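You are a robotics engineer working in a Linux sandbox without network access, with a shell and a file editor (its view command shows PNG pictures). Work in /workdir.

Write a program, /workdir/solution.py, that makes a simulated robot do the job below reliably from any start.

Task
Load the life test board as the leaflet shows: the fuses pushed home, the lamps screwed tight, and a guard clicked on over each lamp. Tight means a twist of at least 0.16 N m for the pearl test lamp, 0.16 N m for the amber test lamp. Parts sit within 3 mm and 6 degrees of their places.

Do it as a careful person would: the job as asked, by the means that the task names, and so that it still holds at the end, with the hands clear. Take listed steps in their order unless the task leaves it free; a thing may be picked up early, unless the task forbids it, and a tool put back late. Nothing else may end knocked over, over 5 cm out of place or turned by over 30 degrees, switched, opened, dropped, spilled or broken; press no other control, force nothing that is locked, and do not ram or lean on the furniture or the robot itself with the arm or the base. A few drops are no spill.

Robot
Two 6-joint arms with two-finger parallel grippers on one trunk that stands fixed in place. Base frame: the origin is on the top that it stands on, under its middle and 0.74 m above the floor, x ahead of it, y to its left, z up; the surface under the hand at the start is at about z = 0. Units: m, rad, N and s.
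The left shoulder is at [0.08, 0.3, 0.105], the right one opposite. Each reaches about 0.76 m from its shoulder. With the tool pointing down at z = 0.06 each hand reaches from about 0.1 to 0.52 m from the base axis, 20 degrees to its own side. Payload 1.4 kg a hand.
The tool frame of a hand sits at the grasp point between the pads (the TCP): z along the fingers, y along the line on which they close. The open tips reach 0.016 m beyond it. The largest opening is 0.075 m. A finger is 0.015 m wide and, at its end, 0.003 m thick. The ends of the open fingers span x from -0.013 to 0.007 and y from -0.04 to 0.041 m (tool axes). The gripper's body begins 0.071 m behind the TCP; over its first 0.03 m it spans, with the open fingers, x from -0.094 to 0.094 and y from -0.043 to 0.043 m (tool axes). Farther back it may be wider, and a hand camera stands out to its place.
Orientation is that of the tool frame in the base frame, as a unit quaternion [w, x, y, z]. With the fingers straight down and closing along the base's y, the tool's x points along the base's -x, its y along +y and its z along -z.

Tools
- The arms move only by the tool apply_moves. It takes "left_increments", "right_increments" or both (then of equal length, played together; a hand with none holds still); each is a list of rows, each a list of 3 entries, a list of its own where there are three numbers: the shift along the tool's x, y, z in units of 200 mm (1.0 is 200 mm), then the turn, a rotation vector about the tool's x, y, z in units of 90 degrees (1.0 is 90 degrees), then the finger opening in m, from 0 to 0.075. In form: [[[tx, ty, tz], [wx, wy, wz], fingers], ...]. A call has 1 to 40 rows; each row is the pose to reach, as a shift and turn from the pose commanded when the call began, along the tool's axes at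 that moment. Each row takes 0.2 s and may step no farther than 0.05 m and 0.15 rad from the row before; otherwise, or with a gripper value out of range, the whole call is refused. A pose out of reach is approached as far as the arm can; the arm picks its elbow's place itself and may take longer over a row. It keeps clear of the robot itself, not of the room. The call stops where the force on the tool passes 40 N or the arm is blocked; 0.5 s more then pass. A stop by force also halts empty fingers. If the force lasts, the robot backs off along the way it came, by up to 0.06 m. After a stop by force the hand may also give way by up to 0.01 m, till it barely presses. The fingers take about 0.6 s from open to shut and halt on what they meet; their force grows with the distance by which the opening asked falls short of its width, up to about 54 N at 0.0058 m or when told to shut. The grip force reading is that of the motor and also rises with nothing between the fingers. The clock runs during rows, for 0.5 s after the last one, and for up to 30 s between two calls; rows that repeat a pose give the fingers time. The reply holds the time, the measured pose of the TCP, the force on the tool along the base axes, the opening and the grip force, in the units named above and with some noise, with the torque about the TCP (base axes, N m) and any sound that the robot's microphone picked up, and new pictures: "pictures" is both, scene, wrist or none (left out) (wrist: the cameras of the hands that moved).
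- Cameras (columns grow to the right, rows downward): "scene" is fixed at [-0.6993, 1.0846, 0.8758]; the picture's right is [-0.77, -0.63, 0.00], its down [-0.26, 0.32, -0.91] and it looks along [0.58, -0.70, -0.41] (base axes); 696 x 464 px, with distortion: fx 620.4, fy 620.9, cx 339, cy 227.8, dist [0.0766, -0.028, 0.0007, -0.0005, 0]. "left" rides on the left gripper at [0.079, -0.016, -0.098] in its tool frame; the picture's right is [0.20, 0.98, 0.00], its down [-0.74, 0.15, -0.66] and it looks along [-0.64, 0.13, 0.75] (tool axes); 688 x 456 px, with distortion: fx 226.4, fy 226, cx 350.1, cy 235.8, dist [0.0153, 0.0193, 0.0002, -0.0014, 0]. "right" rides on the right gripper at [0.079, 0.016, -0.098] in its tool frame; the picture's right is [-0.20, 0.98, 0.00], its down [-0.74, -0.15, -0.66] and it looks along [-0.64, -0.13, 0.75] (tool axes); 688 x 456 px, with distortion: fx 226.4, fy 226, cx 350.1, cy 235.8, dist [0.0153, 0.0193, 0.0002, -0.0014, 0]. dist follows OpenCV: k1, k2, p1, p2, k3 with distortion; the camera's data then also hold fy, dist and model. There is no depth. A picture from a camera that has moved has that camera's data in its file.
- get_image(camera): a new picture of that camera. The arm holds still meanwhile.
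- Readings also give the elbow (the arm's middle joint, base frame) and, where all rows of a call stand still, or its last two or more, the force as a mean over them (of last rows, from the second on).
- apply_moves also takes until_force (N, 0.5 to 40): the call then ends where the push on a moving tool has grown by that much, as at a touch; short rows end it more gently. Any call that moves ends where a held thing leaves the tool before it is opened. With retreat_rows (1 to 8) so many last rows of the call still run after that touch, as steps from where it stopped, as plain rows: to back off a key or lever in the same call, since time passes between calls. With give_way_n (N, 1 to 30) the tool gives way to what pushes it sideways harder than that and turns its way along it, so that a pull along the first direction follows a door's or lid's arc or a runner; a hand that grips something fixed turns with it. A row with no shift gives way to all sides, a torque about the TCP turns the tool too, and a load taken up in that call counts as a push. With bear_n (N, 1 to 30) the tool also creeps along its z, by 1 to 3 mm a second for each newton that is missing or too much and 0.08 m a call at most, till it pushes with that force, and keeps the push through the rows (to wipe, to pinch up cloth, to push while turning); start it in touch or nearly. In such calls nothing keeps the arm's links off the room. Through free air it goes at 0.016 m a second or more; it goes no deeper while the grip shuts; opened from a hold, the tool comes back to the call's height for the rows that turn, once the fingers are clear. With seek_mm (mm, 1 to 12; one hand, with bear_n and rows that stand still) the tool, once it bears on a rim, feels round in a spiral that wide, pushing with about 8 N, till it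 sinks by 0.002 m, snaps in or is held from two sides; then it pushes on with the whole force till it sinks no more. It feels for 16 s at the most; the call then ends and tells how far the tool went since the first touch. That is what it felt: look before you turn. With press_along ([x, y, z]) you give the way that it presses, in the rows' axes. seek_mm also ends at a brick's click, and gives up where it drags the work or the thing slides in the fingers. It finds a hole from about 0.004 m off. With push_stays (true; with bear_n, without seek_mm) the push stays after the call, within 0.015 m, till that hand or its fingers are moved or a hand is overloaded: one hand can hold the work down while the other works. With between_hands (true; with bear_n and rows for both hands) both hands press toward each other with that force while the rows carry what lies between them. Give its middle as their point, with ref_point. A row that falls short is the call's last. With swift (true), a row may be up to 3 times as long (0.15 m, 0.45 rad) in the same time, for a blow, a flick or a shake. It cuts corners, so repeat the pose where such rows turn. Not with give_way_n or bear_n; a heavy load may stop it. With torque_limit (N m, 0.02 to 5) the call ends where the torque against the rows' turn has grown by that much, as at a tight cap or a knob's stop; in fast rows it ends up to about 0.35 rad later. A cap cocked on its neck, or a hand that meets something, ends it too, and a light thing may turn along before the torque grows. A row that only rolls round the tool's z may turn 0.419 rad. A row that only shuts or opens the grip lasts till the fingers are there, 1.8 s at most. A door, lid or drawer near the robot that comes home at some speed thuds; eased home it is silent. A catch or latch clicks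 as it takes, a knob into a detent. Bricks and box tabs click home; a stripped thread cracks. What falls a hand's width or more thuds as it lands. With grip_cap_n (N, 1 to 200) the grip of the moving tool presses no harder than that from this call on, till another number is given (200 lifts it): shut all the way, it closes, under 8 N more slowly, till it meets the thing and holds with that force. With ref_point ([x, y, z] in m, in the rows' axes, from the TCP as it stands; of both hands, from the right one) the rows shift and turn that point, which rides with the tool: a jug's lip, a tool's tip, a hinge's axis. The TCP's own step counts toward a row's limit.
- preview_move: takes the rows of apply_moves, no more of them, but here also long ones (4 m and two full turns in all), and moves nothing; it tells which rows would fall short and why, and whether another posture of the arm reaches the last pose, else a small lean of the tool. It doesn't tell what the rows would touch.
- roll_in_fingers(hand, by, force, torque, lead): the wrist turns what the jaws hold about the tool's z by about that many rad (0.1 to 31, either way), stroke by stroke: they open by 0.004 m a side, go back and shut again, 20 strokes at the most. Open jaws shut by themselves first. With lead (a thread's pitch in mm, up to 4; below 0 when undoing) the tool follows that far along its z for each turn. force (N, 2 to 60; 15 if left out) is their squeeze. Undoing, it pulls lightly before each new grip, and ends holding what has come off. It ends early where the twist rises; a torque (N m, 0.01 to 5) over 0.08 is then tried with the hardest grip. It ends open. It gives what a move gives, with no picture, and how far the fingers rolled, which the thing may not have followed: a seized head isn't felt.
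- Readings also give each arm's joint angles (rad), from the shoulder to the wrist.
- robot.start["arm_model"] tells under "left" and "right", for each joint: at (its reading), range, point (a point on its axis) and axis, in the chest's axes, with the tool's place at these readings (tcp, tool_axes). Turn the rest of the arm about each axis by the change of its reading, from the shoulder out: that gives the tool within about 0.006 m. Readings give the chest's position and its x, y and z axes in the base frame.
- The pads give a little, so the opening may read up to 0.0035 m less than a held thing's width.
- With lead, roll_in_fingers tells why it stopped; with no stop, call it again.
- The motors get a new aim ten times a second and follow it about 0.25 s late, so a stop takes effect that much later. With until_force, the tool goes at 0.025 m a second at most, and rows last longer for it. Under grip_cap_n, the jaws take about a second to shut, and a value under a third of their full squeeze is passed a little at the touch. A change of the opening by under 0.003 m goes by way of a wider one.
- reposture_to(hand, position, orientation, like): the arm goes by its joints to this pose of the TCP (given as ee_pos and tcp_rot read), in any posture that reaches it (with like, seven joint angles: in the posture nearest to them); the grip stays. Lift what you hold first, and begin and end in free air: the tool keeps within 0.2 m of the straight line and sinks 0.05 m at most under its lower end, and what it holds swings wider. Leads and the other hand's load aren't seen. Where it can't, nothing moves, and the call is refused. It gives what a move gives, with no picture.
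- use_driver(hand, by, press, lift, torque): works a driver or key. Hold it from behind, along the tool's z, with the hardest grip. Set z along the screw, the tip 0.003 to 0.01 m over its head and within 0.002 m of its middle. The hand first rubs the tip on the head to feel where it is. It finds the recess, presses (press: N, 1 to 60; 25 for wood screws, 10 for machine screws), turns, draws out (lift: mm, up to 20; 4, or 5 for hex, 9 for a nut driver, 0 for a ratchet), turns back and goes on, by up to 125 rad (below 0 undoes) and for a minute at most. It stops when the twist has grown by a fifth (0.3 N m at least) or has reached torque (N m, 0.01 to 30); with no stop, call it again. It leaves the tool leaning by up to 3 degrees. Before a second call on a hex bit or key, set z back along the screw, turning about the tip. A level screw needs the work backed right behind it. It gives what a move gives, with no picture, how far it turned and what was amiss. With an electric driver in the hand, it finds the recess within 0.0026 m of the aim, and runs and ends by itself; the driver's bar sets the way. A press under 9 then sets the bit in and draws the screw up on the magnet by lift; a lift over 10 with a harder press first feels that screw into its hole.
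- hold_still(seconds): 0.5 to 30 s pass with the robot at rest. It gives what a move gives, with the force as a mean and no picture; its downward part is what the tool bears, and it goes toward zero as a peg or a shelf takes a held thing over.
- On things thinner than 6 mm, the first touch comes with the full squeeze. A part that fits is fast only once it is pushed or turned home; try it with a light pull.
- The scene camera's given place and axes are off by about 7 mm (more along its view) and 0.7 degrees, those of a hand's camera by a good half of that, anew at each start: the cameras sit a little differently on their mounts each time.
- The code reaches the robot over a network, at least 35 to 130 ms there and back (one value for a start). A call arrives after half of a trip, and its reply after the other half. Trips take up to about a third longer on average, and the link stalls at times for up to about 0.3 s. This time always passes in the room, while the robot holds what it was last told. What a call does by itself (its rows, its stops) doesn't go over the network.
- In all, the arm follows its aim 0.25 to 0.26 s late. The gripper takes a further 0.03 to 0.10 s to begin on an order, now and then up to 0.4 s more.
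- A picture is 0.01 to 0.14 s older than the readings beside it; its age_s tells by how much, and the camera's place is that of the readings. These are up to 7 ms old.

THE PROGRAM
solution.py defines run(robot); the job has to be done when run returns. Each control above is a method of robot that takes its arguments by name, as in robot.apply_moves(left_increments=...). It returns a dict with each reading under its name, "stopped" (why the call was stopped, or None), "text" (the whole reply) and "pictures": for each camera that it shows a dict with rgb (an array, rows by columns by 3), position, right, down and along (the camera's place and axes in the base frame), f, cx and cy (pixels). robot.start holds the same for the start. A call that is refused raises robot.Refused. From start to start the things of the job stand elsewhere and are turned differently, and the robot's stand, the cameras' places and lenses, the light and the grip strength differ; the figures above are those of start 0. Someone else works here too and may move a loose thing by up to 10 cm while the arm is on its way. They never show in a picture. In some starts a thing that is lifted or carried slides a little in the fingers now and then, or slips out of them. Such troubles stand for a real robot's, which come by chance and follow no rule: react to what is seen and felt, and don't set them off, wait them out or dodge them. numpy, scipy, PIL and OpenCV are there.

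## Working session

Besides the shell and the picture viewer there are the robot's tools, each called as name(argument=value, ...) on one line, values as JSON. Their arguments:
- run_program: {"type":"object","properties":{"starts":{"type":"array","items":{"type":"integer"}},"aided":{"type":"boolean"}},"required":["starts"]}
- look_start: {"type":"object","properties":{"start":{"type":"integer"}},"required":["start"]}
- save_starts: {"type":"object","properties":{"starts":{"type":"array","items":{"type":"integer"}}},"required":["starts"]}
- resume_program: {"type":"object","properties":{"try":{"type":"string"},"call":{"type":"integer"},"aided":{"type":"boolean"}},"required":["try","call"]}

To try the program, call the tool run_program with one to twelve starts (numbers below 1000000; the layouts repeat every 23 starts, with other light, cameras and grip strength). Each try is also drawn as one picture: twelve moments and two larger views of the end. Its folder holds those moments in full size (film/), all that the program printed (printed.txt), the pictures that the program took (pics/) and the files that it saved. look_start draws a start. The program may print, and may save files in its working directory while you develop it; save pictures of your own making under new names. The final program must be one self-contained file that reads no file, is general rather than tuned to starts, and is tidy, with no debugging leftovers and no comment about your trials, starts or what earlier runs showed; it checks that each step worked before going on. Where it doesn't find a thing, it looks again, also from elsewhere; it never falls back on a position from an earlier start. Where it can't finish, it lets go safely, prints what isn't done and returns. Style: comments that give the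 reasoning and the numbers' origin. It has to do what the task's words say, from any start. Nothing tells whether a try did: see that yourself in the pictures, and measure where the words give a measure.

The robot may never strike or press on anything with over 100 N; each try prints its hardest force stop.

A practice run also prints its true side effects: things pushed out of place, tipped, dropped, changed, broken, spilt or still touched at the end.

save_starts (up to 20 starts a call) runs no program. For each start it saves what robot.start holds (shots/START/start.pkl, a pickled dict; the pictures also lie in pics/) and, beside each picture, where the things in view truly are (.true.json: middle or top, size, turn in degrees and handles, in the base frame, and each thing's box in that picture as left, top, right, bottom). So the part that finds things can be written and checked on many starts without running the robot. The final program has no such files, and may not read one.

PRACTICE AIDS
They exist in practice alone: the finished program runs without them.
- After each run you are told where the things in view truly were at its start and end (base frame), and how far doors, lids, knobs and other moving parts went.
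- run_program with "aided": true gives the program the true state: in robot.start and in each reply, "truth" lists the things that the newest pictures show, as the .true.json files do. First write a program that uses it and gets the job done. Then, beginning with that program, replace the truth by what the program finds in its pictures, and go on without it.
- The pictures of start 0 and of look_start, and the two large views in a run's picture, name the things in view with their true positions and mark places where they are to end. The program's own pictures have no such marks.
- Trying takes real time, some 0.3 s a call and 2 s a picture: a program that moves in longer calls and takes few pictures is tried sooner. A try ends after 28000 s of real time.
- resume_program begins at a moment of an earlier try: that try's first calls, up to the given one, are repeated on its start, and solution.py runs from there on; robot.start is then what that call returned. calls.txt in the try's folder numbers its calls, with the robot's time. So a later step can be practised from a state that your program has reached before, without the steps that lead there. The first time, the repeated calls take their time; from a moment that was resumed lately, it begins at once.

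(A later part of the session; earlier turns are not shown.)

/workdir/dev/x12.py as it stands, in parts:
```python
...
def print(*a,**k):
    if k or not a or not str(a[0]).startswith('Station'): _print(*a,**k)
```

run_program(starts=[128,129,130,132,133,134,135,136,137,138,139,140])

```text
start 128: the program ran to its end; ended at 1411 s after 808 calls; force stops 0; side effects: none; picture: runs/037_start128/film.png
truly, at the start (base frame, m): red fuse middle [0.154, 0.073, 0.023], turned -89.0 degrees; blue fuse middle [0.156, -0.023, 0.023], turned -89.0 degrees; red fuse middle [0.155, 0.025, 0.023], turned -89.0 degrees; red fuse middle [0.157, -0.071, 0.023], turned -89.0 degrees; blue fuse middle [0.153, 0.121, 0.023], turned -89.0 degrees; pearl test lamp middle [0.385, -0.289, 0.049], turned -92.0 degrees; amber test lamp middle [0.313, -0.21, 0.049], turned -92.0 degrees; pearl test lamp middle [0.461, -0.253, 0.049], turned -92.0 degrees; pearl test lamp middle [0.31, -0.286, 0.049], turned -92.0 degrees; amber test lamp middle [0.388, -0.213, 0.049], turned -92.0 degrees; wire guard middle [0.133, 0.424, 0.057], turned -90.0 degrees; wire guard middle [0.161, 0.283, 0.057], turned -108.0 degrees; wire guard middle [0.259, 0.491, 0.057], turned -99.0 degrees; wire guard middle [0.225, 0.39, 0.057], turned -90.0 degrees; wire guard middle [0.39, 0.415, 0.057], turned -76.0 degrees; lamp holding block middle [0.386, -0.251, 0.012], turned -92.0 degrees
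truly, at the end (base frame, m): red fuse middle [0.264, 0.26, 0.042], turned -90.0 degrees; blue fuse middle [0.264, -0.06, 0.042], turned -90.0 degrees; red fuse middle [0.264, 0.1, 0.042], turned -90.0 degrees; red fuse middle [0.264, 0.02, 0.042], turned -90.0 degrees; blue fuse middle [0.264, 0.18, 0.042], turned -90.0 degrees; pearl test lamp middle [0.324, 0.1, 0.067], turned 147.0 degrees; amber test lamp middle [0.324, 0.18, 0.067], turned 131.0 degrees; pearl test lamp middle [0.324, 0.02, 0.067], turned 130.0 degrees; pearl test lamp middle [0.324, 0.26, 0.067], turned 173.0 degrees; amber test lamp middle [0.324, -0.06, 0.067], turned 133.0 degrees; wire guard middle [0.324, 0.1, 0.079], turned 134.0 degrees; wire guard middle [0.324, 0.26, 0.079], turned -49.0 degrees; wire guard middle [0.324, -0.06, 0.079], turned 154.0 degrees; wire guard middle [0.324, 0.02, 0.079], turned 165.0 degrees; wire guard middle [0.324, 0.18, 0.079], turned -123.0 degrees; lamp holding block middle [0.386, -0.251, 0.012], turned -92.0 degrees
Station 5: the right hand does not get to its place.
The board is loaded.

start 129: the program ran to its end; ended at 1350 s after 761 calls; force stops 0; side effects: none; picture: runs/037_start129/film.png
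truly, at the start (base frame, m): red fuse middle [0.169, 0.072, 0.023], turned -82.0 degrees; blue fuse middle [0.182, -0.024, 0.023], turned -82.0 degrees; red fuse middle [0.175, 0.024, 0.023], turned -82.0 degrees; red fuse middle [0.188, -0.071, 0.023], turned -82.0 degrees; blue fuse middle [0.163, 0.119, 0.023], turned -82.0 degrees; pearl test lamp middle [0.292, -0.262, 0.049], turned -77.0 degrees; amber test lamp middle [0.202, -0.205, 0.049], turned -77.0 degrees; pearl test lamp middle [0.356, -0.208, 0.049], turned -77.0 degrees; pearl test lamp middle [0.219, -0.279, 0.049], turned -77.0 degrees; amber test lamp middle [0.275, -0.188, 0.049], turned -77.0 degrees; wire guard middle [0.157, 0.49, 0.057], turned -67.0 degrees; wire guard middle [0.196, 0.394, 0.057], turned -53.0 degrees; wire guard middle [0.325, 0.504, 0.057], turned -110.0 degrees; wire guard middle [0.304, 0.374, 0.057], turned -84.0 degrees; wire guard middle [0.387, 0.416, 0.057], turned -96.0 degrees; leaflet middle [0.54, 0.212, 0.133], turned -88.0 degrees
truly, at the end (base frame, m): red fuse middle [0.264, 0.26, 0.042], turned -90.0 degrees; blue fuse middle [0.264, -0.06, 0.042], turned -90.0 degrees; red fuse middle [0.264, 0.1, 0.042], turned -90.0 degrees; red fuse middle [0.264, 0.02, 0.042], turned -90.0 degrees; blue fuse middle [0.264, 0.18, 0.042], turned -90.0 degrees; pearl test lamp middle [0.324, 0.1, 0.067], turned 154.0 degrees; amber test lamp middle [0.324, 0.18, 0.067], turned 139.0 degrees; pearl test lamp middle [0.324, 0.26, 0.067], turned 154.0 degrees; pearl test lamp middle [0.324, 0.02, 0.067], turned 65.0 degrees; amber test lamp middle [0.324, -0.06, 0.067], turned 106.0 degrees; wire guard middle [0.324, -0.06, 0.079], turned 179.0 degrees; wire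 guard middle [0.324, 0.02, 0.079], turned -108.0 degrees; wire guard middle [0.324, 0.18, 0.079], turned -180.0 degrees; wire guard middle [0.324, 0.1, 0.079], turned -139.0 degrees; wire guard middle [0.324, 0.26, 0.079], turned -121.0 degrees; lamp holding block middle [0.283, -0.225, 0.012], turned -77.0 degrees
The board is loaded.

start 130: the program ran to its end; ended at 1318 s after 742 calls; force stops 0; side effects: none; picture: runs/037_start130/film.png
truly, at the start (base frame, m): blue fuse middle [0.147, 0.089, 0.023], turned -99.0 degrees; red fuse middle [0.154, 0.136, 0.023], turned -99.0 degrees; red fuse middle [0.139, 0.042, 0.023], turned -99.0 degrees; pearl test lamp middle [0.257, -0.172, 0.049], turned -101.0 degrees; amber test lamp middle [0.197, -0.084, 0.049], turned -101.0 degrees; pearl test lamp middle [0.338, -0.149, 0.049], turned -101.0 degrees; pearl test lamp middle [0.183, -0.159, 0.049], turned -101.0 degrees; amber test lamp middle [0.271, -0.098, 0.049], turned -101.0 degrees; wire guard middle [0.109, 0.471, 0.057], turned -82.0 degrees; wire guard middle [0.191, 0.483, 0.057], turned -80.0 degrees; wire guard middle [0.245, 0.592, 0.057], turned -115.0 degrees; wire guard middle [0.29, 0.504, 0.057], turned -81.0 degrees; wire guard middle [0.416, 0.522, 0.057], turned -106.0 degrees; leaflet middle [0.593, 0.324, 0.133], turned -91.0 degrees; lamp holding block middle [0.264, -0.135, 0.012], turned -101.0 degrees; fuse holding strip middle [0.154, 0.136, 0.009], turned -99.0 degrees
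truly, at the end (base frame, m): blue fuse middle [0.264, 0.28, 0.042], turned -90.0 degrees; red fuse middle [0.264, 0.36, 0.042], turned -90.0 degrees; red fuse middle [0.264, 0.2, 0.042], turned -90.0 degrees; blue fuse middle [0.264, 0.04, 0.042], turned -90.0 degrees; pearl test lamp middle [0.324, 0.12, 0.067], turned 111.0 degrees; amber test lamp middle [0.324, 0.28, 0.067], turned 111.0 degrees; pearl test lamp middle [0.324, 0.2, 0.067], turned 111.0 degrees; pearl test lamp middle [0.324, 0.36, 0.067], turned 157.0 degrees; wire guard middle [0.324, 0.28, 0.079], turned -103.0 degrees; wire guard middle [0.324, 0.2, 0.079], turned 158.0 degrees; wire guard middle [0.324, 0.12, 0.079], turned -156.0 degrees; wire guard middle [0.324, 0.36, 0.079], turned -120.0 degrees
Station 4: the guard is not where it was.
The board is loaded.

start 132: the program ran to its end; ended at 1375 s after 800 calls; force stops 0; side effects: none; picture: runs/037_start132/film.png
truly, at the start (base frame, m): red fuse middle [0.184, -0.01, 0.023], turned -85.0 degrees; blue fuse middle [0.192, -0.106, 0.023], turned -85.0 degrees; red fuse middle [0.188, -0.058, 0.023], turned -85.0 degrees; blue fuse middle [0.18, 0.038, 0.023], turned -85.0 degrees; pearl test lamp middle [0.387, -0.349, 0.049], turned -75.0 degrees; amber test lamp middle [0.295, -0.295, 0.049], turned -75.0 degrees; pearl test lamp middle [0.45, -0.293, 0.049], turned -75.0 degrees; pearl test lamp middle [0.315, -0.368, 0.049], turned -75.0 degrees; amber test lamp middle [0.368, -0.275, 0.049], turned -75.0 degrees; wire guard middle [0.147, 0.389, 0.057], turned -111.0 degrees; wire guard middle [0.129, 0.154, 0.057], turned -84.0 degrees; wire guard middle [0.251, 0.398, 0.057], turned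 -115.0 degrees; wire guard middle [0.216, 0.257, 0.057], turned -120.0 degrees; wire guard middle [0.355, 0.33, 0.057], turned -91.0 degrees; lamp holding block middle [0.378, -0.312, 0.012], turned -75.0 degrees; leaflet middle [0.557, 0.104, 0.133], turned -92.0 degrees
truly, at the end (base frame, m): red fuse middle [0.264, 0.16, 0.042], turned -90.0 degrees; blue fuse middle [0.264, -0.16, 0.042], turned -90.0 degrees; red fuse middle [0.264, -0.08, 0.042], turned -90.0 degrees; red fuse middle [0.264, 0.0, 0.042], turned -90.0 degrees; blue fuse middle [0.264, 0.08, 0.042], turned -90.0 degrees; pearl test lamp middle [0.324, 0.0, 0.067], turned 168.0 degrees; amber test lamp middle [0.324, 0.08, 0.067], turned 153.0 degrees; pearl test lamp middle [0.324, -0.08, 0.067], turned 136.0 degrees; pearl test lamp middle [0.324, 0.16, 0.067], turned -163.0 degrees; amber test lamp middle [0.324, -0.16, 0.067], turned 137.0 degrees; wire guard middle [0.324, 0.16, 0.079], turned -123.0 degrees; wire guard middle [0.324, -0.16, 0.079], turned -126.0 degrees; wire guard middle [0.324, 0.0, 0.079], turned 151.0 degrees; wire guard middle [0.324, 0.08, 0.079], turned 153.0 degrees; wire guard middle [0.324, -0.08, 0.079], turned -149.0 degrees; lamp holding block middle [0.378, -0.312, 0.012], turned -75.0 degrees
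Station 4: the guard is not where it was.
Station 2: the guard lies too awkwardly in the hand.
Station 2: the guard lies too awkwardly in the hand.
Station 2: the guard lies too awkwardly in the hand.
The board is loaded.

start 133: the program ran to its end; ended at 1253 s after 735 calls; force stops 0; side effects: none; picture: runs/037_start133/film.png
truly, at the start (base frame, m): red fuse middle [0.15, -0.07, 0.023], turned -95.0 degrees; blue fuse middle [0.142, -0.166, 0.023], turned -95.0 degrees; red fuse middle [0.146, -0.118, 0.023], turned -95.0 degrees; red fuse middle [0.138, -0.214, 0.023], turned -95.0 degrees; blue fuse middle [0.155, -0.022, 0.023], turned -95.0 degrees; pearl test lamp middle [0.387, -0.494, 0.049], turned -52.0 degrees; amber test lamp middle [0.282, -0.48, 0.049], turned -52.0 degrees; pearl test lamp middle [0.424, -0.419, 0.049], turned -52.0 degrees; pearl test lamp middle [0.328, -0.54, 0.049], turned -52.0 degrees; amber test lamp middle [0.341, -0.434, 0.049], turned -52.0 degrees; wire guard middle [0.09, 0.141, 0.057], turned -103.0 degrees; wire guard middle [0.263, 0.283, 0.057], turned -84.0 degrees; wire guard middle [0.254, 0.192, 0.057], turned -90.0 degrees; wire guard middle [0.362, 0.203, 0.057], turned -91.0 degrees; lamp holding block middle [0.364, -0.464, 0.012], turned -52.0 degrees; small parts crate middle [0.62, 0.38, 0.045], turned -91.0 degrees
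truly, at the end (base frame, m): red fuse middle [0.264, 0.06, 0.042], turned -90.0 degrees; blue fuse middle [0.264, -0.26, 0.042], turned -90.0 degrees; red fuse middle [0.264, -0.18, 0.042], turned -90.0 degrees; red fuse middle [0.264, -0.1, 0.042], turned -90.0 degrees; blue fuse middle [0.264, -0.02, 0.042], turned -90.0 degrees; pearl test lamp middle [0.324, -0.1, 0.067], turned -158.0 degrees; amber test lamp middle [0.324, -0.02, 0.067], turned -144.0 degrees; pearl test lamp middle [0.324, -0.18, 0.067], turned 172.0 degrees; pearl test lamp middle [0.324, 0.06, 0.067], turned -158.0 degrees; amber test lamp middle [0.324, -0.26, 0.067], turned 171.0 degrees; wire guard middle [0.324, -0.18, 0.079], turned -163.0 degrees; wire guard middle [0.324, -0.26, 0.079], turned -155.0 degrees; wire guard middle [0.324, -0.02, 0.079], turned -130.0 degrees; wire guard middle [0.324, 0.06, 0.079], turned -107.0 degrees; wire guard middle [0.324, -0.1, 0.079], turned -137.0 degrees; lamp holding block middle [0.364, -0.464, 0.012], turned -52.0 degrees
The board is loaded.

start 134: the program ran to its end; ended at 1281 s after 749 calls; force stops 0; side effects: none; picture: runs/037_start134/film.png
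truly, at the start (base frame, m): red fuse middle [0.184, -0.073, 0.023], turned -91.0 degrees; blue fuse middle [0.183, -0.169, 0.023], turned -91.0 degrees; red fuse middle [0.183, -0.121, 0.023], turned -91.0 degrees; red fuse middle [0.182, -0.217, 0.023], turned -91.0 degrees; blue fuse middle [0.185, -0.025, 0.023], turned -91.0 degrees; pearl test lamp middle [0.399, -0.475, 0.049], turned -101.0 degrees; amber test lamp middle [0.34, -0.386, 0.049], turned -101.0 degrees; pearl test lamp middle [0.48, -0.453, 0.049], turned -101.0 degrees; pearl test lamp middle [0.325, -0.46, 0.049], turned -101.0 degrees; amber test lamp middle [0.414, -0.401, 0.049], turned -101.0 degrees; wire guard middle [0.182, 0.27, 0.057], turned -88.0 degrees; wire guard middle [0.083, 0.097, 0.057], turned -61.0 degrees; wire guard middle [0.346, 0.306, 0.057], turned -91.0 degrees; wire guard middle [0.205, 0.157, 0.057], turned -86.0 degrees; wire guard middle [0.294, 0.193, 0.057], turned -55.0 degrees; lamp holding block middle [0.406, -0.438, 0.012], turned -101.0 degrees
truly, at the end (base frame, m): red fuse middle [0.264, 0.06, 0.042], turned -90.0 degrees; blue fuse middle [0.264, -0.26, 0.042], turned -90.0 degrees; red fuse middle [0.264, -0.18, 0.042], turned -90.0 degrees; red fuse middle [0.264, -0.1, 0.042], turned -90.0 degrees; blue fuse middle [0.264, -0.02, 0.042], turned -90.0 degrees; pearl test lamp middle [0.324, -0.1, 0.067], turned 155.0 degrees; amber test lamp middle [0.324, -0.02, 0.067], turned 109.0 degrees; pearl test lamp middle [0.324, 0.06, 0.067], turned 154.0 degrees; pearl test lamp middle [0.324, -0.18, 0.067], turned 140.0 degrees; amber test lamp middle [0.324, -0.26, 0.067], turned 111.0 degrees; wire guard middle [0.324, 0.06, 0.079], turned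 -176.0 degrees; wire guard middle [0.324, -0.26, 0.079], turned -134.0 degrees; wire guard middle [0.324, -0.02, 0.079], turned -134.0 degrees; wire guard middle [0.324, -0.18, 0.079], turned -130.0 degrees; wire guard middle [0.324, -0.1, 0.079], turned -98.0 degrees; lamp holding block middle [0.406, -0.438, 0.012], turned -101.0 degrees
The board is loaded.

start 135: the program ran to its end; ended at 1357 s after 811 calls; force stops 0; side effects: none; picture: runs/037_start135/film.png
truly, at the start (base frame, m): red fuse middle [0.164, 0.221, 0.023], turned -87.0 degrees; blue fuse middle [0.169, 0.125, 0.023], turned -87.0 degrees; red fuse middle [0.167, 0.173, 0.023], turned -87.0 degrees; red fuse middle [0.172, 0.077, 0.023], turned -87.0 degrees; pearl test lamp middle [0.299, -0.268, 0.049], turned -104.0 degrees; pearl test lamp middle [0.381, -0.25, 0.049], turned -104.0 degrees; pearl test lamp middle [0.226, -0.25, 0.049], turned -104.0 degrees; amber test lamp middle [0.317, -0.195, 0.049], turned -104.0 degrees; wire guard middle [0.187, 0.51, 0.057], turned -120.0 degrees; wire guard middle [0.217, 0.406, 0.057], turned -94.0 degrees; wire guard middle [0.305, 0.481, 0.057], turned -92.0 degrees; wire guard middle [0.42, 0.291, 0.057], turned -86.0 degrees; wire guard middle [0.348, 0.393, 0.057], turned -85.0 degrees; lamp holding block middle [0.308, -0.232, 0.012], turned -104.0 degrees; leaflet middle [0.595, 0.196, 0.133], turned -97.0 degrees; fuse holding strip middle [0.167, 0.173, 0.009], turned -87.0 degrees
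truly, at the end (base frame, m): red fuse middle [0.264, 0.26, 0.042], turned -90.0 degrees; blue fuse middle [0.264, -0.06, 0.042], turned -90.0 degrees; red fuse middle [0.264, 0.02, 0.042], turned -90.0 degrees; red fuse middle [0.264, 0.1, 0.042], turned -90.0 degrees; blue fuse middle [0.264, 0.18, 0.042], turned -90.0 degrees; pearl test lamp middle [0.324, 0.1, 0.067], turned 132.0 degrees; amber test lamp middle [0.324, 0.18, 0.067], turned 118.0 degrees; pearl test lamp middle [0.324, 0.02, 0.067], turned 118.0 degrees; pearl test lamp middle [0.324, 0.26, 0.067], turned 132.0 degrees; amber test lamp middle [0.324, -0.06, 0.067], turned -30.0 degrees; wire guard middle [0.324, -0.06, 0.079], turned 132.0 degrees; wire guard middle [0.324, 0.02, 0.079], turned -174.0 degrees; wire guard middle [0.324, 0.1, 0.079], turned -156.0 degrees; wire guard middle [0.324, 0.26, 0.079], turned -104.0 degrees; wire guard middle [0.324, 0.18, 0.079], turned -132.0 degrees; lamp holding block middle [0.308, -0.232, 0.012], turned -104.0 degrees
The board is loaded.

start 136: the program ran to its end; ended at 1268 s after 711 calls; force stops 0; side effects: none; picture: runs/037_start136/film.png
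truly, at the start (base frame, m): red fuse middle [0.189, 0.24, 0.023], turned -100.0 degrees; blue fuse middle [0.172, 0.146, 0.023], turned -100.0 degrees; red fuse middle [0.181, 0.193, 0.023], turned -100.0 degrees; red fuse middle [0.164, 0.098, 0.023], turned -100.0 degrees; blue fuse middle [0.198, 0.287, 0.023], turned -100.0 degrees; pearl test lamp middle [0.239, -0.216, 0.049], turned -101.0 degrees; amber test lamp middle [0.18, -0.127, 0.049], turned -101.0 degrees; pearl test lamp middle [0.32, -0.193, 0.049], turned -101.0 degrees; amber test lamp middle [0.254, -0.141, 0.049], turned -101.0 degrees; wire guard middle [0.099, 0.442, 0.057], turned -63.0 degrees; wire guard middle [0.212, 0.471, 0.057], turned -114.0 degrees; wire guard middle [0.33, 0.56, 0.057], turned -101.0 degrees; wire guard middle [0.302, 0.437, 0.057], turned -82.0 degrees; wire guard middle [0.396, 0.422, 0.057], turned -74.0 degrees; leaflet middle [0.572, 0.206, 0.133], turned -90.0 degrees; lamp holding block middle [0.247, -0.179, 0.012], turned -101.0 degrees
truly, at the end (base frame, m): red fuse middle [0.264, 0.15, 0.042], turned -90.0 degrees; blue fuse middle [0.264, -0.01, 0.042], turned -90.0 degrees; red fuse middle [0.264, 0.31, 0.042], turned -90.0 degrees; red fuse middle [0.264, 0.07, 0.042], turned -90.0 degrees; blue fuse middle [0.264, 0.23, 0.042], turned -90.0 degrees; pearl test lamp middle [0.324, 0.07, 0.067], turned 109.0 degrees; amber test lamp middle [0.324, 0.23, 0.067], turned 138.0 degrees; pearl test lamp middle [0.324, 0.15, 0.067], turned 109.0 degrees; pearl test lamp middle [0.324, 0.31, 0.067], turned 154.0 degrees; amber test lamp middle [0.324, -0.01, 0.067], turned 78.0 degrees; wire guard middle [0.324, 0.23, 0.079], turned -168.0 degrees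; wire guard middle [0.324, -0.01, 0.079], turned 156.0 degrees; wire guard middle [0.324, 0.31, 0.079], turned -146.0 degrees; wire guard middle [0.324, 0.07, 0.079], turned -172.0 degrees; wire guard middle [0.324, 0.15, 0.079], turned -119.0 degrees; fuse holding strip middle [0.181, 0.193, 0.009], turned -101.0 degrees
Station 4: the guard is not where it was.
The board is loaded.

start 137: the program ran to its end; ended at 1374 s after 798 calls; force stops 0; side effects: none; picture: runs/037_start137/film.png
truly, at the start (base frame, m): red fuse middle [0.195, 0.171, 0.023], turned -95.0 degrees; blue fuse middle [0.188, 0.076, 0.023], turned -95.0 degrees; red fuse middle [0.192, 0.123, 0.023], turned -95.0 degrees; red fuse middle [0.184, 0.028, 0.023], turned -95.0 degrees; blue fuse middle [0.199, 0.219, 0.023], turned -95.0 degrees; pearl test lamp middle [0.274, -0.226, 0.049], turned -72.0 degrees; amber test lamp middle [0.179, -0.178, 0.049], turned -72.0 degrees; pearl test lamp middle [0.333, -0.167, 0.049], turned -72.0 degrees; pearl test lamp middle [0.203, -0.25, 0.049], turned -72.0 degrees; amber test lamp middle [0.25, -0.154, 0.049], turned -72.0 degrees; wire guard middle [0.116, 0.476, 0.057], turned -108.0 degrees; wire guard middle [0.188, 0.352, 0.057], turned -99.0 degrees; wire guard middle [0.277, 0.54, 0.057], turned -53.0 degrees; wire guard middle [0.297, 0.437, 0.057], turned -111.0 degrees; wire guard middle [0.398, 0.491, 0.057], turned -88.0 degrees; leaflet middle [0.57, 0.201, 0.133], turned -81.0 degrees
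truly, at the end (base frame, m): red fuse middle [0.264, 0.31, 0.042], turned -90.0 degrees; blue fuse middle [0.264, -0.01, 0.042], turned -90.0 degrees; red fuse middle [0.264, 0.07, 0.042], turned -90.0 degrees; red fuse middle [0.264, 0.15, 0.042], turned -90.0 degrees; blue fuse middle [0.264, 0.23, 0.042], turned -90.0 degrees; pearl test lamp middle [0.324, 0.15, 0.067], turned 150.0 degrees; amber test lamp middle [0.324, -0.01, 0.067], turned 136.0 degrees; pearl test lamp middle [0.324, 0.31, 0.067], turned 165.0 degrees; pearl test lamp middle [0.324, 0.07, 0.067], turned -136.0 degrees; amber test lamp middle [0.324, 0.23, 0.067], turned 165.0 degrees; wire guard middle [0.324, 0.07, 0.079], turned 114.0 degrees; wire guard middle [0.324, 0.31, 0.079], turned -58.0 degrees; wire guard middle [0.324, 0.15, 0.079], turned -131.0 degrees; wire guard middle [0.324, -0.01, 0.079], turned 171.0 degrees; wire guard middle [0.324, 0.23, 0.079], turned -137.0 degrees; lamp holding block middle [0.262, -0.19, 0.012], turned -72.0 degrees
The board is loaded.

start 138: the program ran to its end; ended at 1272 s after 722 calls; force stops 0; side effects: none; picture: runs/037_start138/film.png
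truly, at the start (base frame, m): red fuse middle [0.187, -0.103, 0.023], turned -86.0 degrees; blue fuse middle [0.193, -0.199, 0.023], turned -86.0 degrees; red fuse middle [0.19, -0.151, 0.023], turned -86.0 degrees; red fuse middle [0.197, -0.247, 0.023], turned -86.0 degrees; blue fuse middle [0.184, -0.056, 0.023], turned -86.0 degrees; pearl test lamp middle [0.395, -0.558, 0.049], turned -78.0 degrees; amber test lamp middle [0.306, -0.499, 0.049], turned -78.0 degrees; pearl test lamp middle [0.461, -0.505, 0.049], turned -78.0 degrees; pearl test lamp middle [0.322, -0.573, 0.049], turned -78.0 degrees; amber test lamp middle [0.379, -0.483, 0.049], turned -78.0 degrees; wire guard middle [0.113, 0.084, 0.057], turned -99.0 degrees; wire guard middle [0.208, 0.101, 0.057], turned -67.0 degrees; wire guard middle [0.21, 0.205, 0.057], turned -88.0 degrees; wire guard middle [0.298, 0.085, 0.057], turned -107.0 degrees; wire guard middle [0.414, 0.091, 0.057], turned -108.0 degrees; small parts crate middle [0.62, 0.28, 0.045], turned -91.0 degrees
truly, at the end (base frame, m): red fuse middle [0.264, -0.04, 0.042], turned -90.0 degrees; blue fuse middle [0.264, -0.36, 0.042], turned -90.0 degrees; red fuse middle [0.264, -0.28, 0.042], turned -90.0 degrees; red fuse middle [0.264, -0.2, 0.042], turned -90.0 degrees; blue fuse middle [0.264, -0.12, 0.042], turned -90.0 degrees; pearl test lamp middle [0.324, -0.2, 0.067], turned 163.0 degrees; amber test lamp middle [0.324, -0.36, 0.067], turned 132.0 degrees; pearl test lamp middle [0.324, -0.28, 0.067], turned 131.0 degrees; pearl test lamp middle [0.324, -0.04, 0.067], turned 177.0 degrees; amber test lamp middle [0.324, -0.12, 0.067], turned 161.0 degrees; wire guard middle [0.324, -0.36, 0.079], turned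 171.0 degrees; wire guard middle [0.324, -0.28, 0.079], turned -143.0 degrees; wire guard middle [0.324, -0.04, 0.079], turned -59.0 degrees; wire guard middle [0.324, -0.2, 0.079], turned -154.0 degrees; wire guard middle [0.324, -0.12, 0.079], turned -126.0 degrees; lamp holding block middle [0.387, -0.521, 0.012], turned -78.0 degrees
The board is loaded.

start 139: the program ran to its end; ended at 1294 s after 745 calls; force stops 0; side effects: none; picture: runs/037_start139/film.png
truly, at the start (base frame, m): red fuse middle [0.139, -0.059, 0.023], turned -82.0 degrees; blue fuse middle [0.153, -0.154, 0.023], turned -82.0 degrees; red fuse middle [0.146, -0.106, 0.023], turned -82.0 degrees; blue fuse middle [0.132, -0.011, 0.023], turned -82.0 degrees; pearl test lamp middle [0.345, -0.453, 0.049], turned -72.0 degrees; amber test lamp middle [0.251, -0.403, 0.049], turned -72.0 degrees; pearl test lamp middle [0.405, -0.394, 0.049], turned -72.0 degrees; pearl test lamp middle [0.273, -0.476, 0.049], turned -72.0 degrees; amber test lamp middle [0.322, -0.381, 0.049], turned -72.0 degrees; wire guard middle [0.159, 0.269, 0.057], turned -108.0 degrees; wire guard middle [0.106, 0.109, 0.057], turned -64.0 degrees; wire guard middle [0.369, 0.305, 0.057], turned -70.0 degrees; wire guard middle [0.216, 0.161, 0.057], turned -123.0 degrees; wire guard middle [0.26, 0.269, 0.057], turned -97.0 degrees; lamp holding block middle [0.333, -0.417, 0.012], turned -72.0 degrees; small parts crate middle [0.62, 0.38, 0.045], turned -91.0 degrees
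truly, at the end (base frame, m): red fuse middle [0.264, 0.06, 0.042], turned -90.0 degrees; blue fuse middle [0.264, -0.26, 0.042], turned -90.0 degrees; red fuse middle [0.264, -0.18, 0.042], turned -90.0 degrees; red fuse middle [0.264, -0.1, 0.042], turned -90.0 degrees; blue fuse middle [0.264, -0.02, 0.042], turned -90.0 degrees; pearl test lamp middle [0.324, -0.1, 0.067], turned 167.0 degrees; amber test lamp middle [0.324, -0.02, 0.067], turned -178.0 degrees; pearl test lamp middle [0.324, -0.18, 0.067], turned 153.0 degrees; pearl test lamp middle [0.324, 0.06, 0.067], turned -147.0 degrees; amber test lamp middle [0.324, -0.26, 0.067], turned 138.0 degrees; wire guard middle [0.324, -0.1, 0.079], turned 177.0 degrees; wire guard middle [0.324, -0.26, 0.079], turned -138.0 degrees; wire guard middle [0.324, 0.06, 0.079], turned -116.0 degrees; wire guard middle [0.324, -0.18, 0.079], turned -168.0 degrees; wire guard middle [0.324, -0.02, 0.079], turned -126.0 degrees; lamp holding block middle [0.333, -0.417, 0.012], turned -72.0 degrees
The board is loaded.

start 140: the program ran to its end; ended at 1217 s after 723 calls; force stops 0; side effects: none; picture: runs/037_start140/film.png
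truly, at the start (base frame, m): red fuse middle [0.189, 0.377, 0.023], turned -89.0 degrees; blue fuse middle [0.191, 0.281, 0.023], turned -89.0 degrees; red fuse middle [0.19, 0.329, 0.023], turned -89.0 degrees; red fuse middle [0.191, 0.233, 0.023], turned -89.0 degrees; blue fuse middle [0.188, 0.425, 0.023], turned -89.0 degrees; pearl test lamp middle [0.351, -0.083, 0.049], turned -84.0 degrees; amber test lamp middle [0.269, -0.016, 0.049], turned -84.0 degrees; pearl test lamp middle [0.422, -0.037, 0.049], turned -84.0 degrees; amber test lamp middle [0.343, -0.007, 0.049], turned -84.0 degrees; wire guard middle [0.098, 0.671, 0.057], turned -78.0 degrees; wire guard middle [0.144, 0.557, 0.057], turned -73.0 degrees; wire guard middle [0.252, 0.687, 0.057], turned -125.0 degrees; wire guard middle [0.227, 0.582, 0.057], turned -89.0 degrees; wire guard middle [0.421, 0.56, 0.057], turned -128.0 degrees; leaflet middle [0.582, 0.377, 0.133], turned -92.0 degrees; fuse holding strip middle [0.19, 0.329, 0.009], turned -89.0 degrees
truly, at the end (base frame, m): red fuse middle [0.264, 0.22, 0.042], turned -90.0 degrees; blue fuse middle [0.264, 0.38, 0.042], turned -90.0 degrees; red fuse middle [0.264, 0.46, 0.042], turned -90.0 degrees; red fuse middle [0.264, 0.3, 0.042], turned -90.0 degrees; blue fuse middle [0.264, 0.14, 0.042], turned -90.0 degrees; pearl test lamp middle [0.324, 0.3, 0.067], turned 145.0 degrees; amber test lamp middle [0.324, 0.38, 0.067], turned 144.0 degrees; pearl test lamp middle [0.324, 0.22, 0.067], turned 129.0 degrees; pearl test lamp middle [0.324, 0.46, 0.067], turned 174.0 degrees; amber test lamp middle [0.324, 0.14, 0.067], turned 113.0 degrees; wire guard middle [0.324, 0.3, 0.079], turned -166.0 degrees; wire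 guard middle [0.324, 0.14, 0.079], turned -177.0 degrees; wire guard middle [0.324, 0.38, 0.079], turned -168.0 degrees; wire guard middle [0.324, 0.22, 0.079], turned -163.0 degrees; wire guard middle [0.324, 0.46, 0.079], turned -126.0 degrees; fuse holding strip middle [0.19, 0.329, 0.009], turned -89.0 degrees
The board is loaded.
```

```bash
cd /workdir && ls runs/037_start130/pics | grep png | tail -26 | tr '\n' ' ' && python3 - <<'E'
import glob,cv2,numpy as np
f=sorted(glob.glob('/workdir/runs/037_start130/pics/*.png'))
sel=[f[i] for i in (-16,-11,-6,-1)]; print(sel)
ims=[cv2.imread(x) for x in sel]
h=min(i.shape[0] for i in ims); w=min(i.shape[1] for i in ims); ims=[i[:h,:w] for i in ims]
cv2.imwrite('/workdir/tmp/m.png',np.vstack([np.hstack(ims[:2]),np.hstack(ims[2:])]))
E
```

```text
663_left.png 666_left.png 676_left.png 678_left.png 686_left.png 689_left.png 692_left.png 695_left.png 703_left.png 705_left.png 715_left.png 718_left.png 721_left.png 730_left.png 732_left.png 744_left.png 747_left.png 751_left.png 758_left.png 760_left.png 768_left.png 771_left.png 775_left.png 783_left.png 785_left.png 798_left.png ['/workdir/runs/037_start130/pics/715_left.png', '/workdir/runs/037_start130/pics/744_left.png', '/workdir/runs/037_start130/pics/768_left.png', '/workdir/runs/037_start130/pics/798_left.png']
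```

View /workdir/runs/037_start130/film.png

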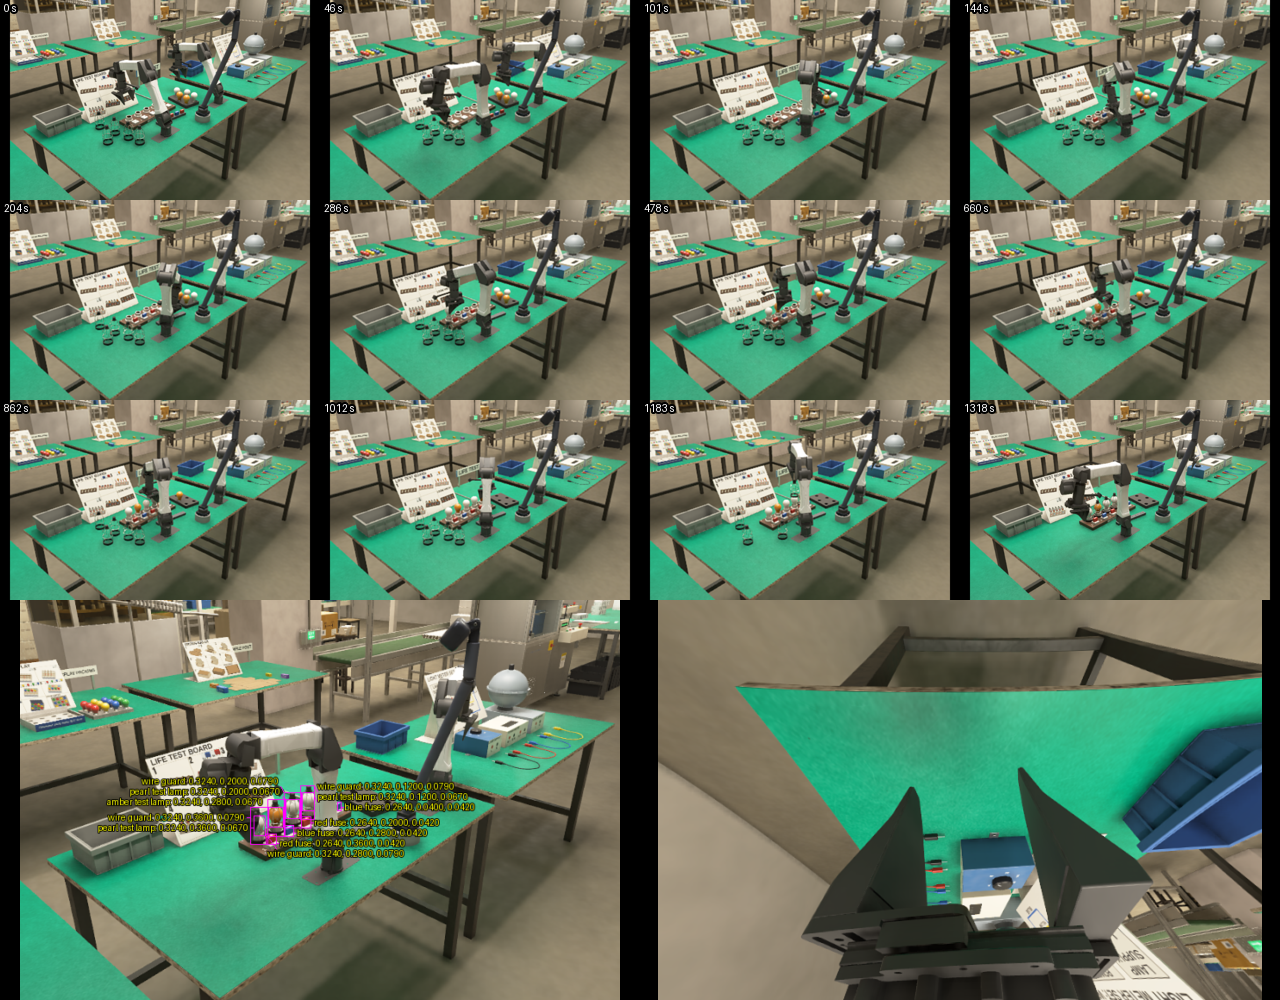

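View /workdir/tmp/m.png

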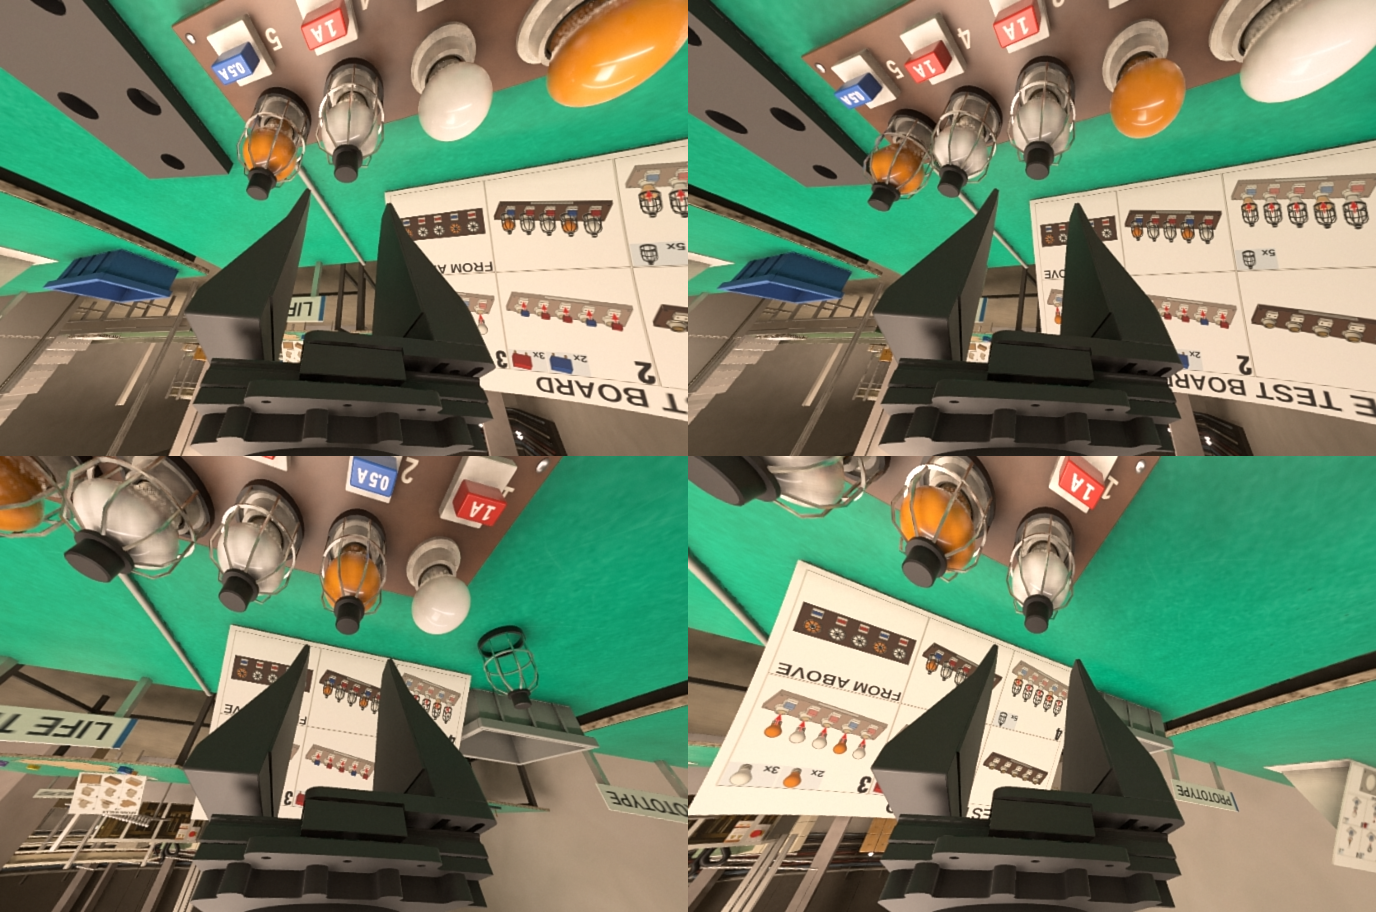

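run_program(starts=[131])

```text
start 131: the program ran to its end; ended at 1384 s after 742 calls; force stops 0; side effects: none; picture: runs/038_start131/film.png
truly, at the start (base frame, m): red fuse middle [0.143, 0.164, 0.023], turned -87.0 degrees; blue fuse middle [0.148, 0.068, 0.023], turned -87.0 degrees; red fuse middle [0.145, 0.116, 0.023], turned -87.0 degrees; red fuse middle [0.151, 0.02, 0.023], turned -87.0 degrees; blue fuse middle [0.14, 0.212, 0.023], turned -87.0 degrees; pearl test lamp middle [0.373, -0.286, 0.049], turned -86.0 degrees; amber test lamp middle [0.292, -0.215, 0.049], turned -86.0 degrees; pearl test lamp middle [0.445, -0.242, 0.049], turned -86.0 degrees; pearl test lamp middle [0.298, -0.291, 0.049], turned -86.0 degrees; amber test lamp middle [0.367, -0.21, 0.049], turned -86.0 degrees; wire guard middle [0.119, 0.445, 0.057], turned -109.0 degrees; wire guard middle [0.215, 0.419, 0.057], turned -121.0 degrees; wire guard middle [0.293, 0.515, 0.057], turned -100.0 degrees; wire guard middle [0.306, 0.379, 0.057], turned -98.0 degrees; wire guard middle [0.397, 0.413, 0.057], turned -106.0 degrees; lamp holding block middle [0.37, -0.248, 0.012], turned -86.0 degrees
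truly, at the end (base frame, m): red fuse middle [0.264, 0.26, 0.042], turned -90.0 degrees; blue fuse middle [0.264, -0.06, 0.042], turned -90.0 degrees; red fuse middle [0.264, 0.02, 0.042], turned -90.0 degrees; red fuse middle [0.264, 0.1, 0.042], turned -90.0 degrees; blue fuse middle [0.264, 0.18, 0.042], turned -90.0 degrees; pearl test lamp middle [0.324, 0.1, 0.067], turned 149.0 degrees; amber test lamp middle [0.324, 0.18, 0.067], turned 150.0 degrees; pearl test lamp middle [0.324, 0.02, 0.067], turned 135.0 degrees; pearl test lamp middle [0.324, 0.26, 0.067], turned 177.0 degrees; amber test lamp middle [0.324, -0.06, 0.067], turned 120.0 degrees; wire guard middle [0.324, 0.18, 0.079], turned -173.0 degrees; wire guard middle [0.324, 0.02, 0.079], turned 159.0 degrees; wire guard middle [0.324, 0.26, 0.079], turned -150.0 degrees; wire guard middle [0.324, -0.06, 0.079], turned -178.0 degrees; wire guard middle [0.324, 0.1, 0.079], turned -155.0 degrees; lamp holding block middle [0.37, -0.248, 0.012], turned -86.0 degrees
The board is loaded.
```

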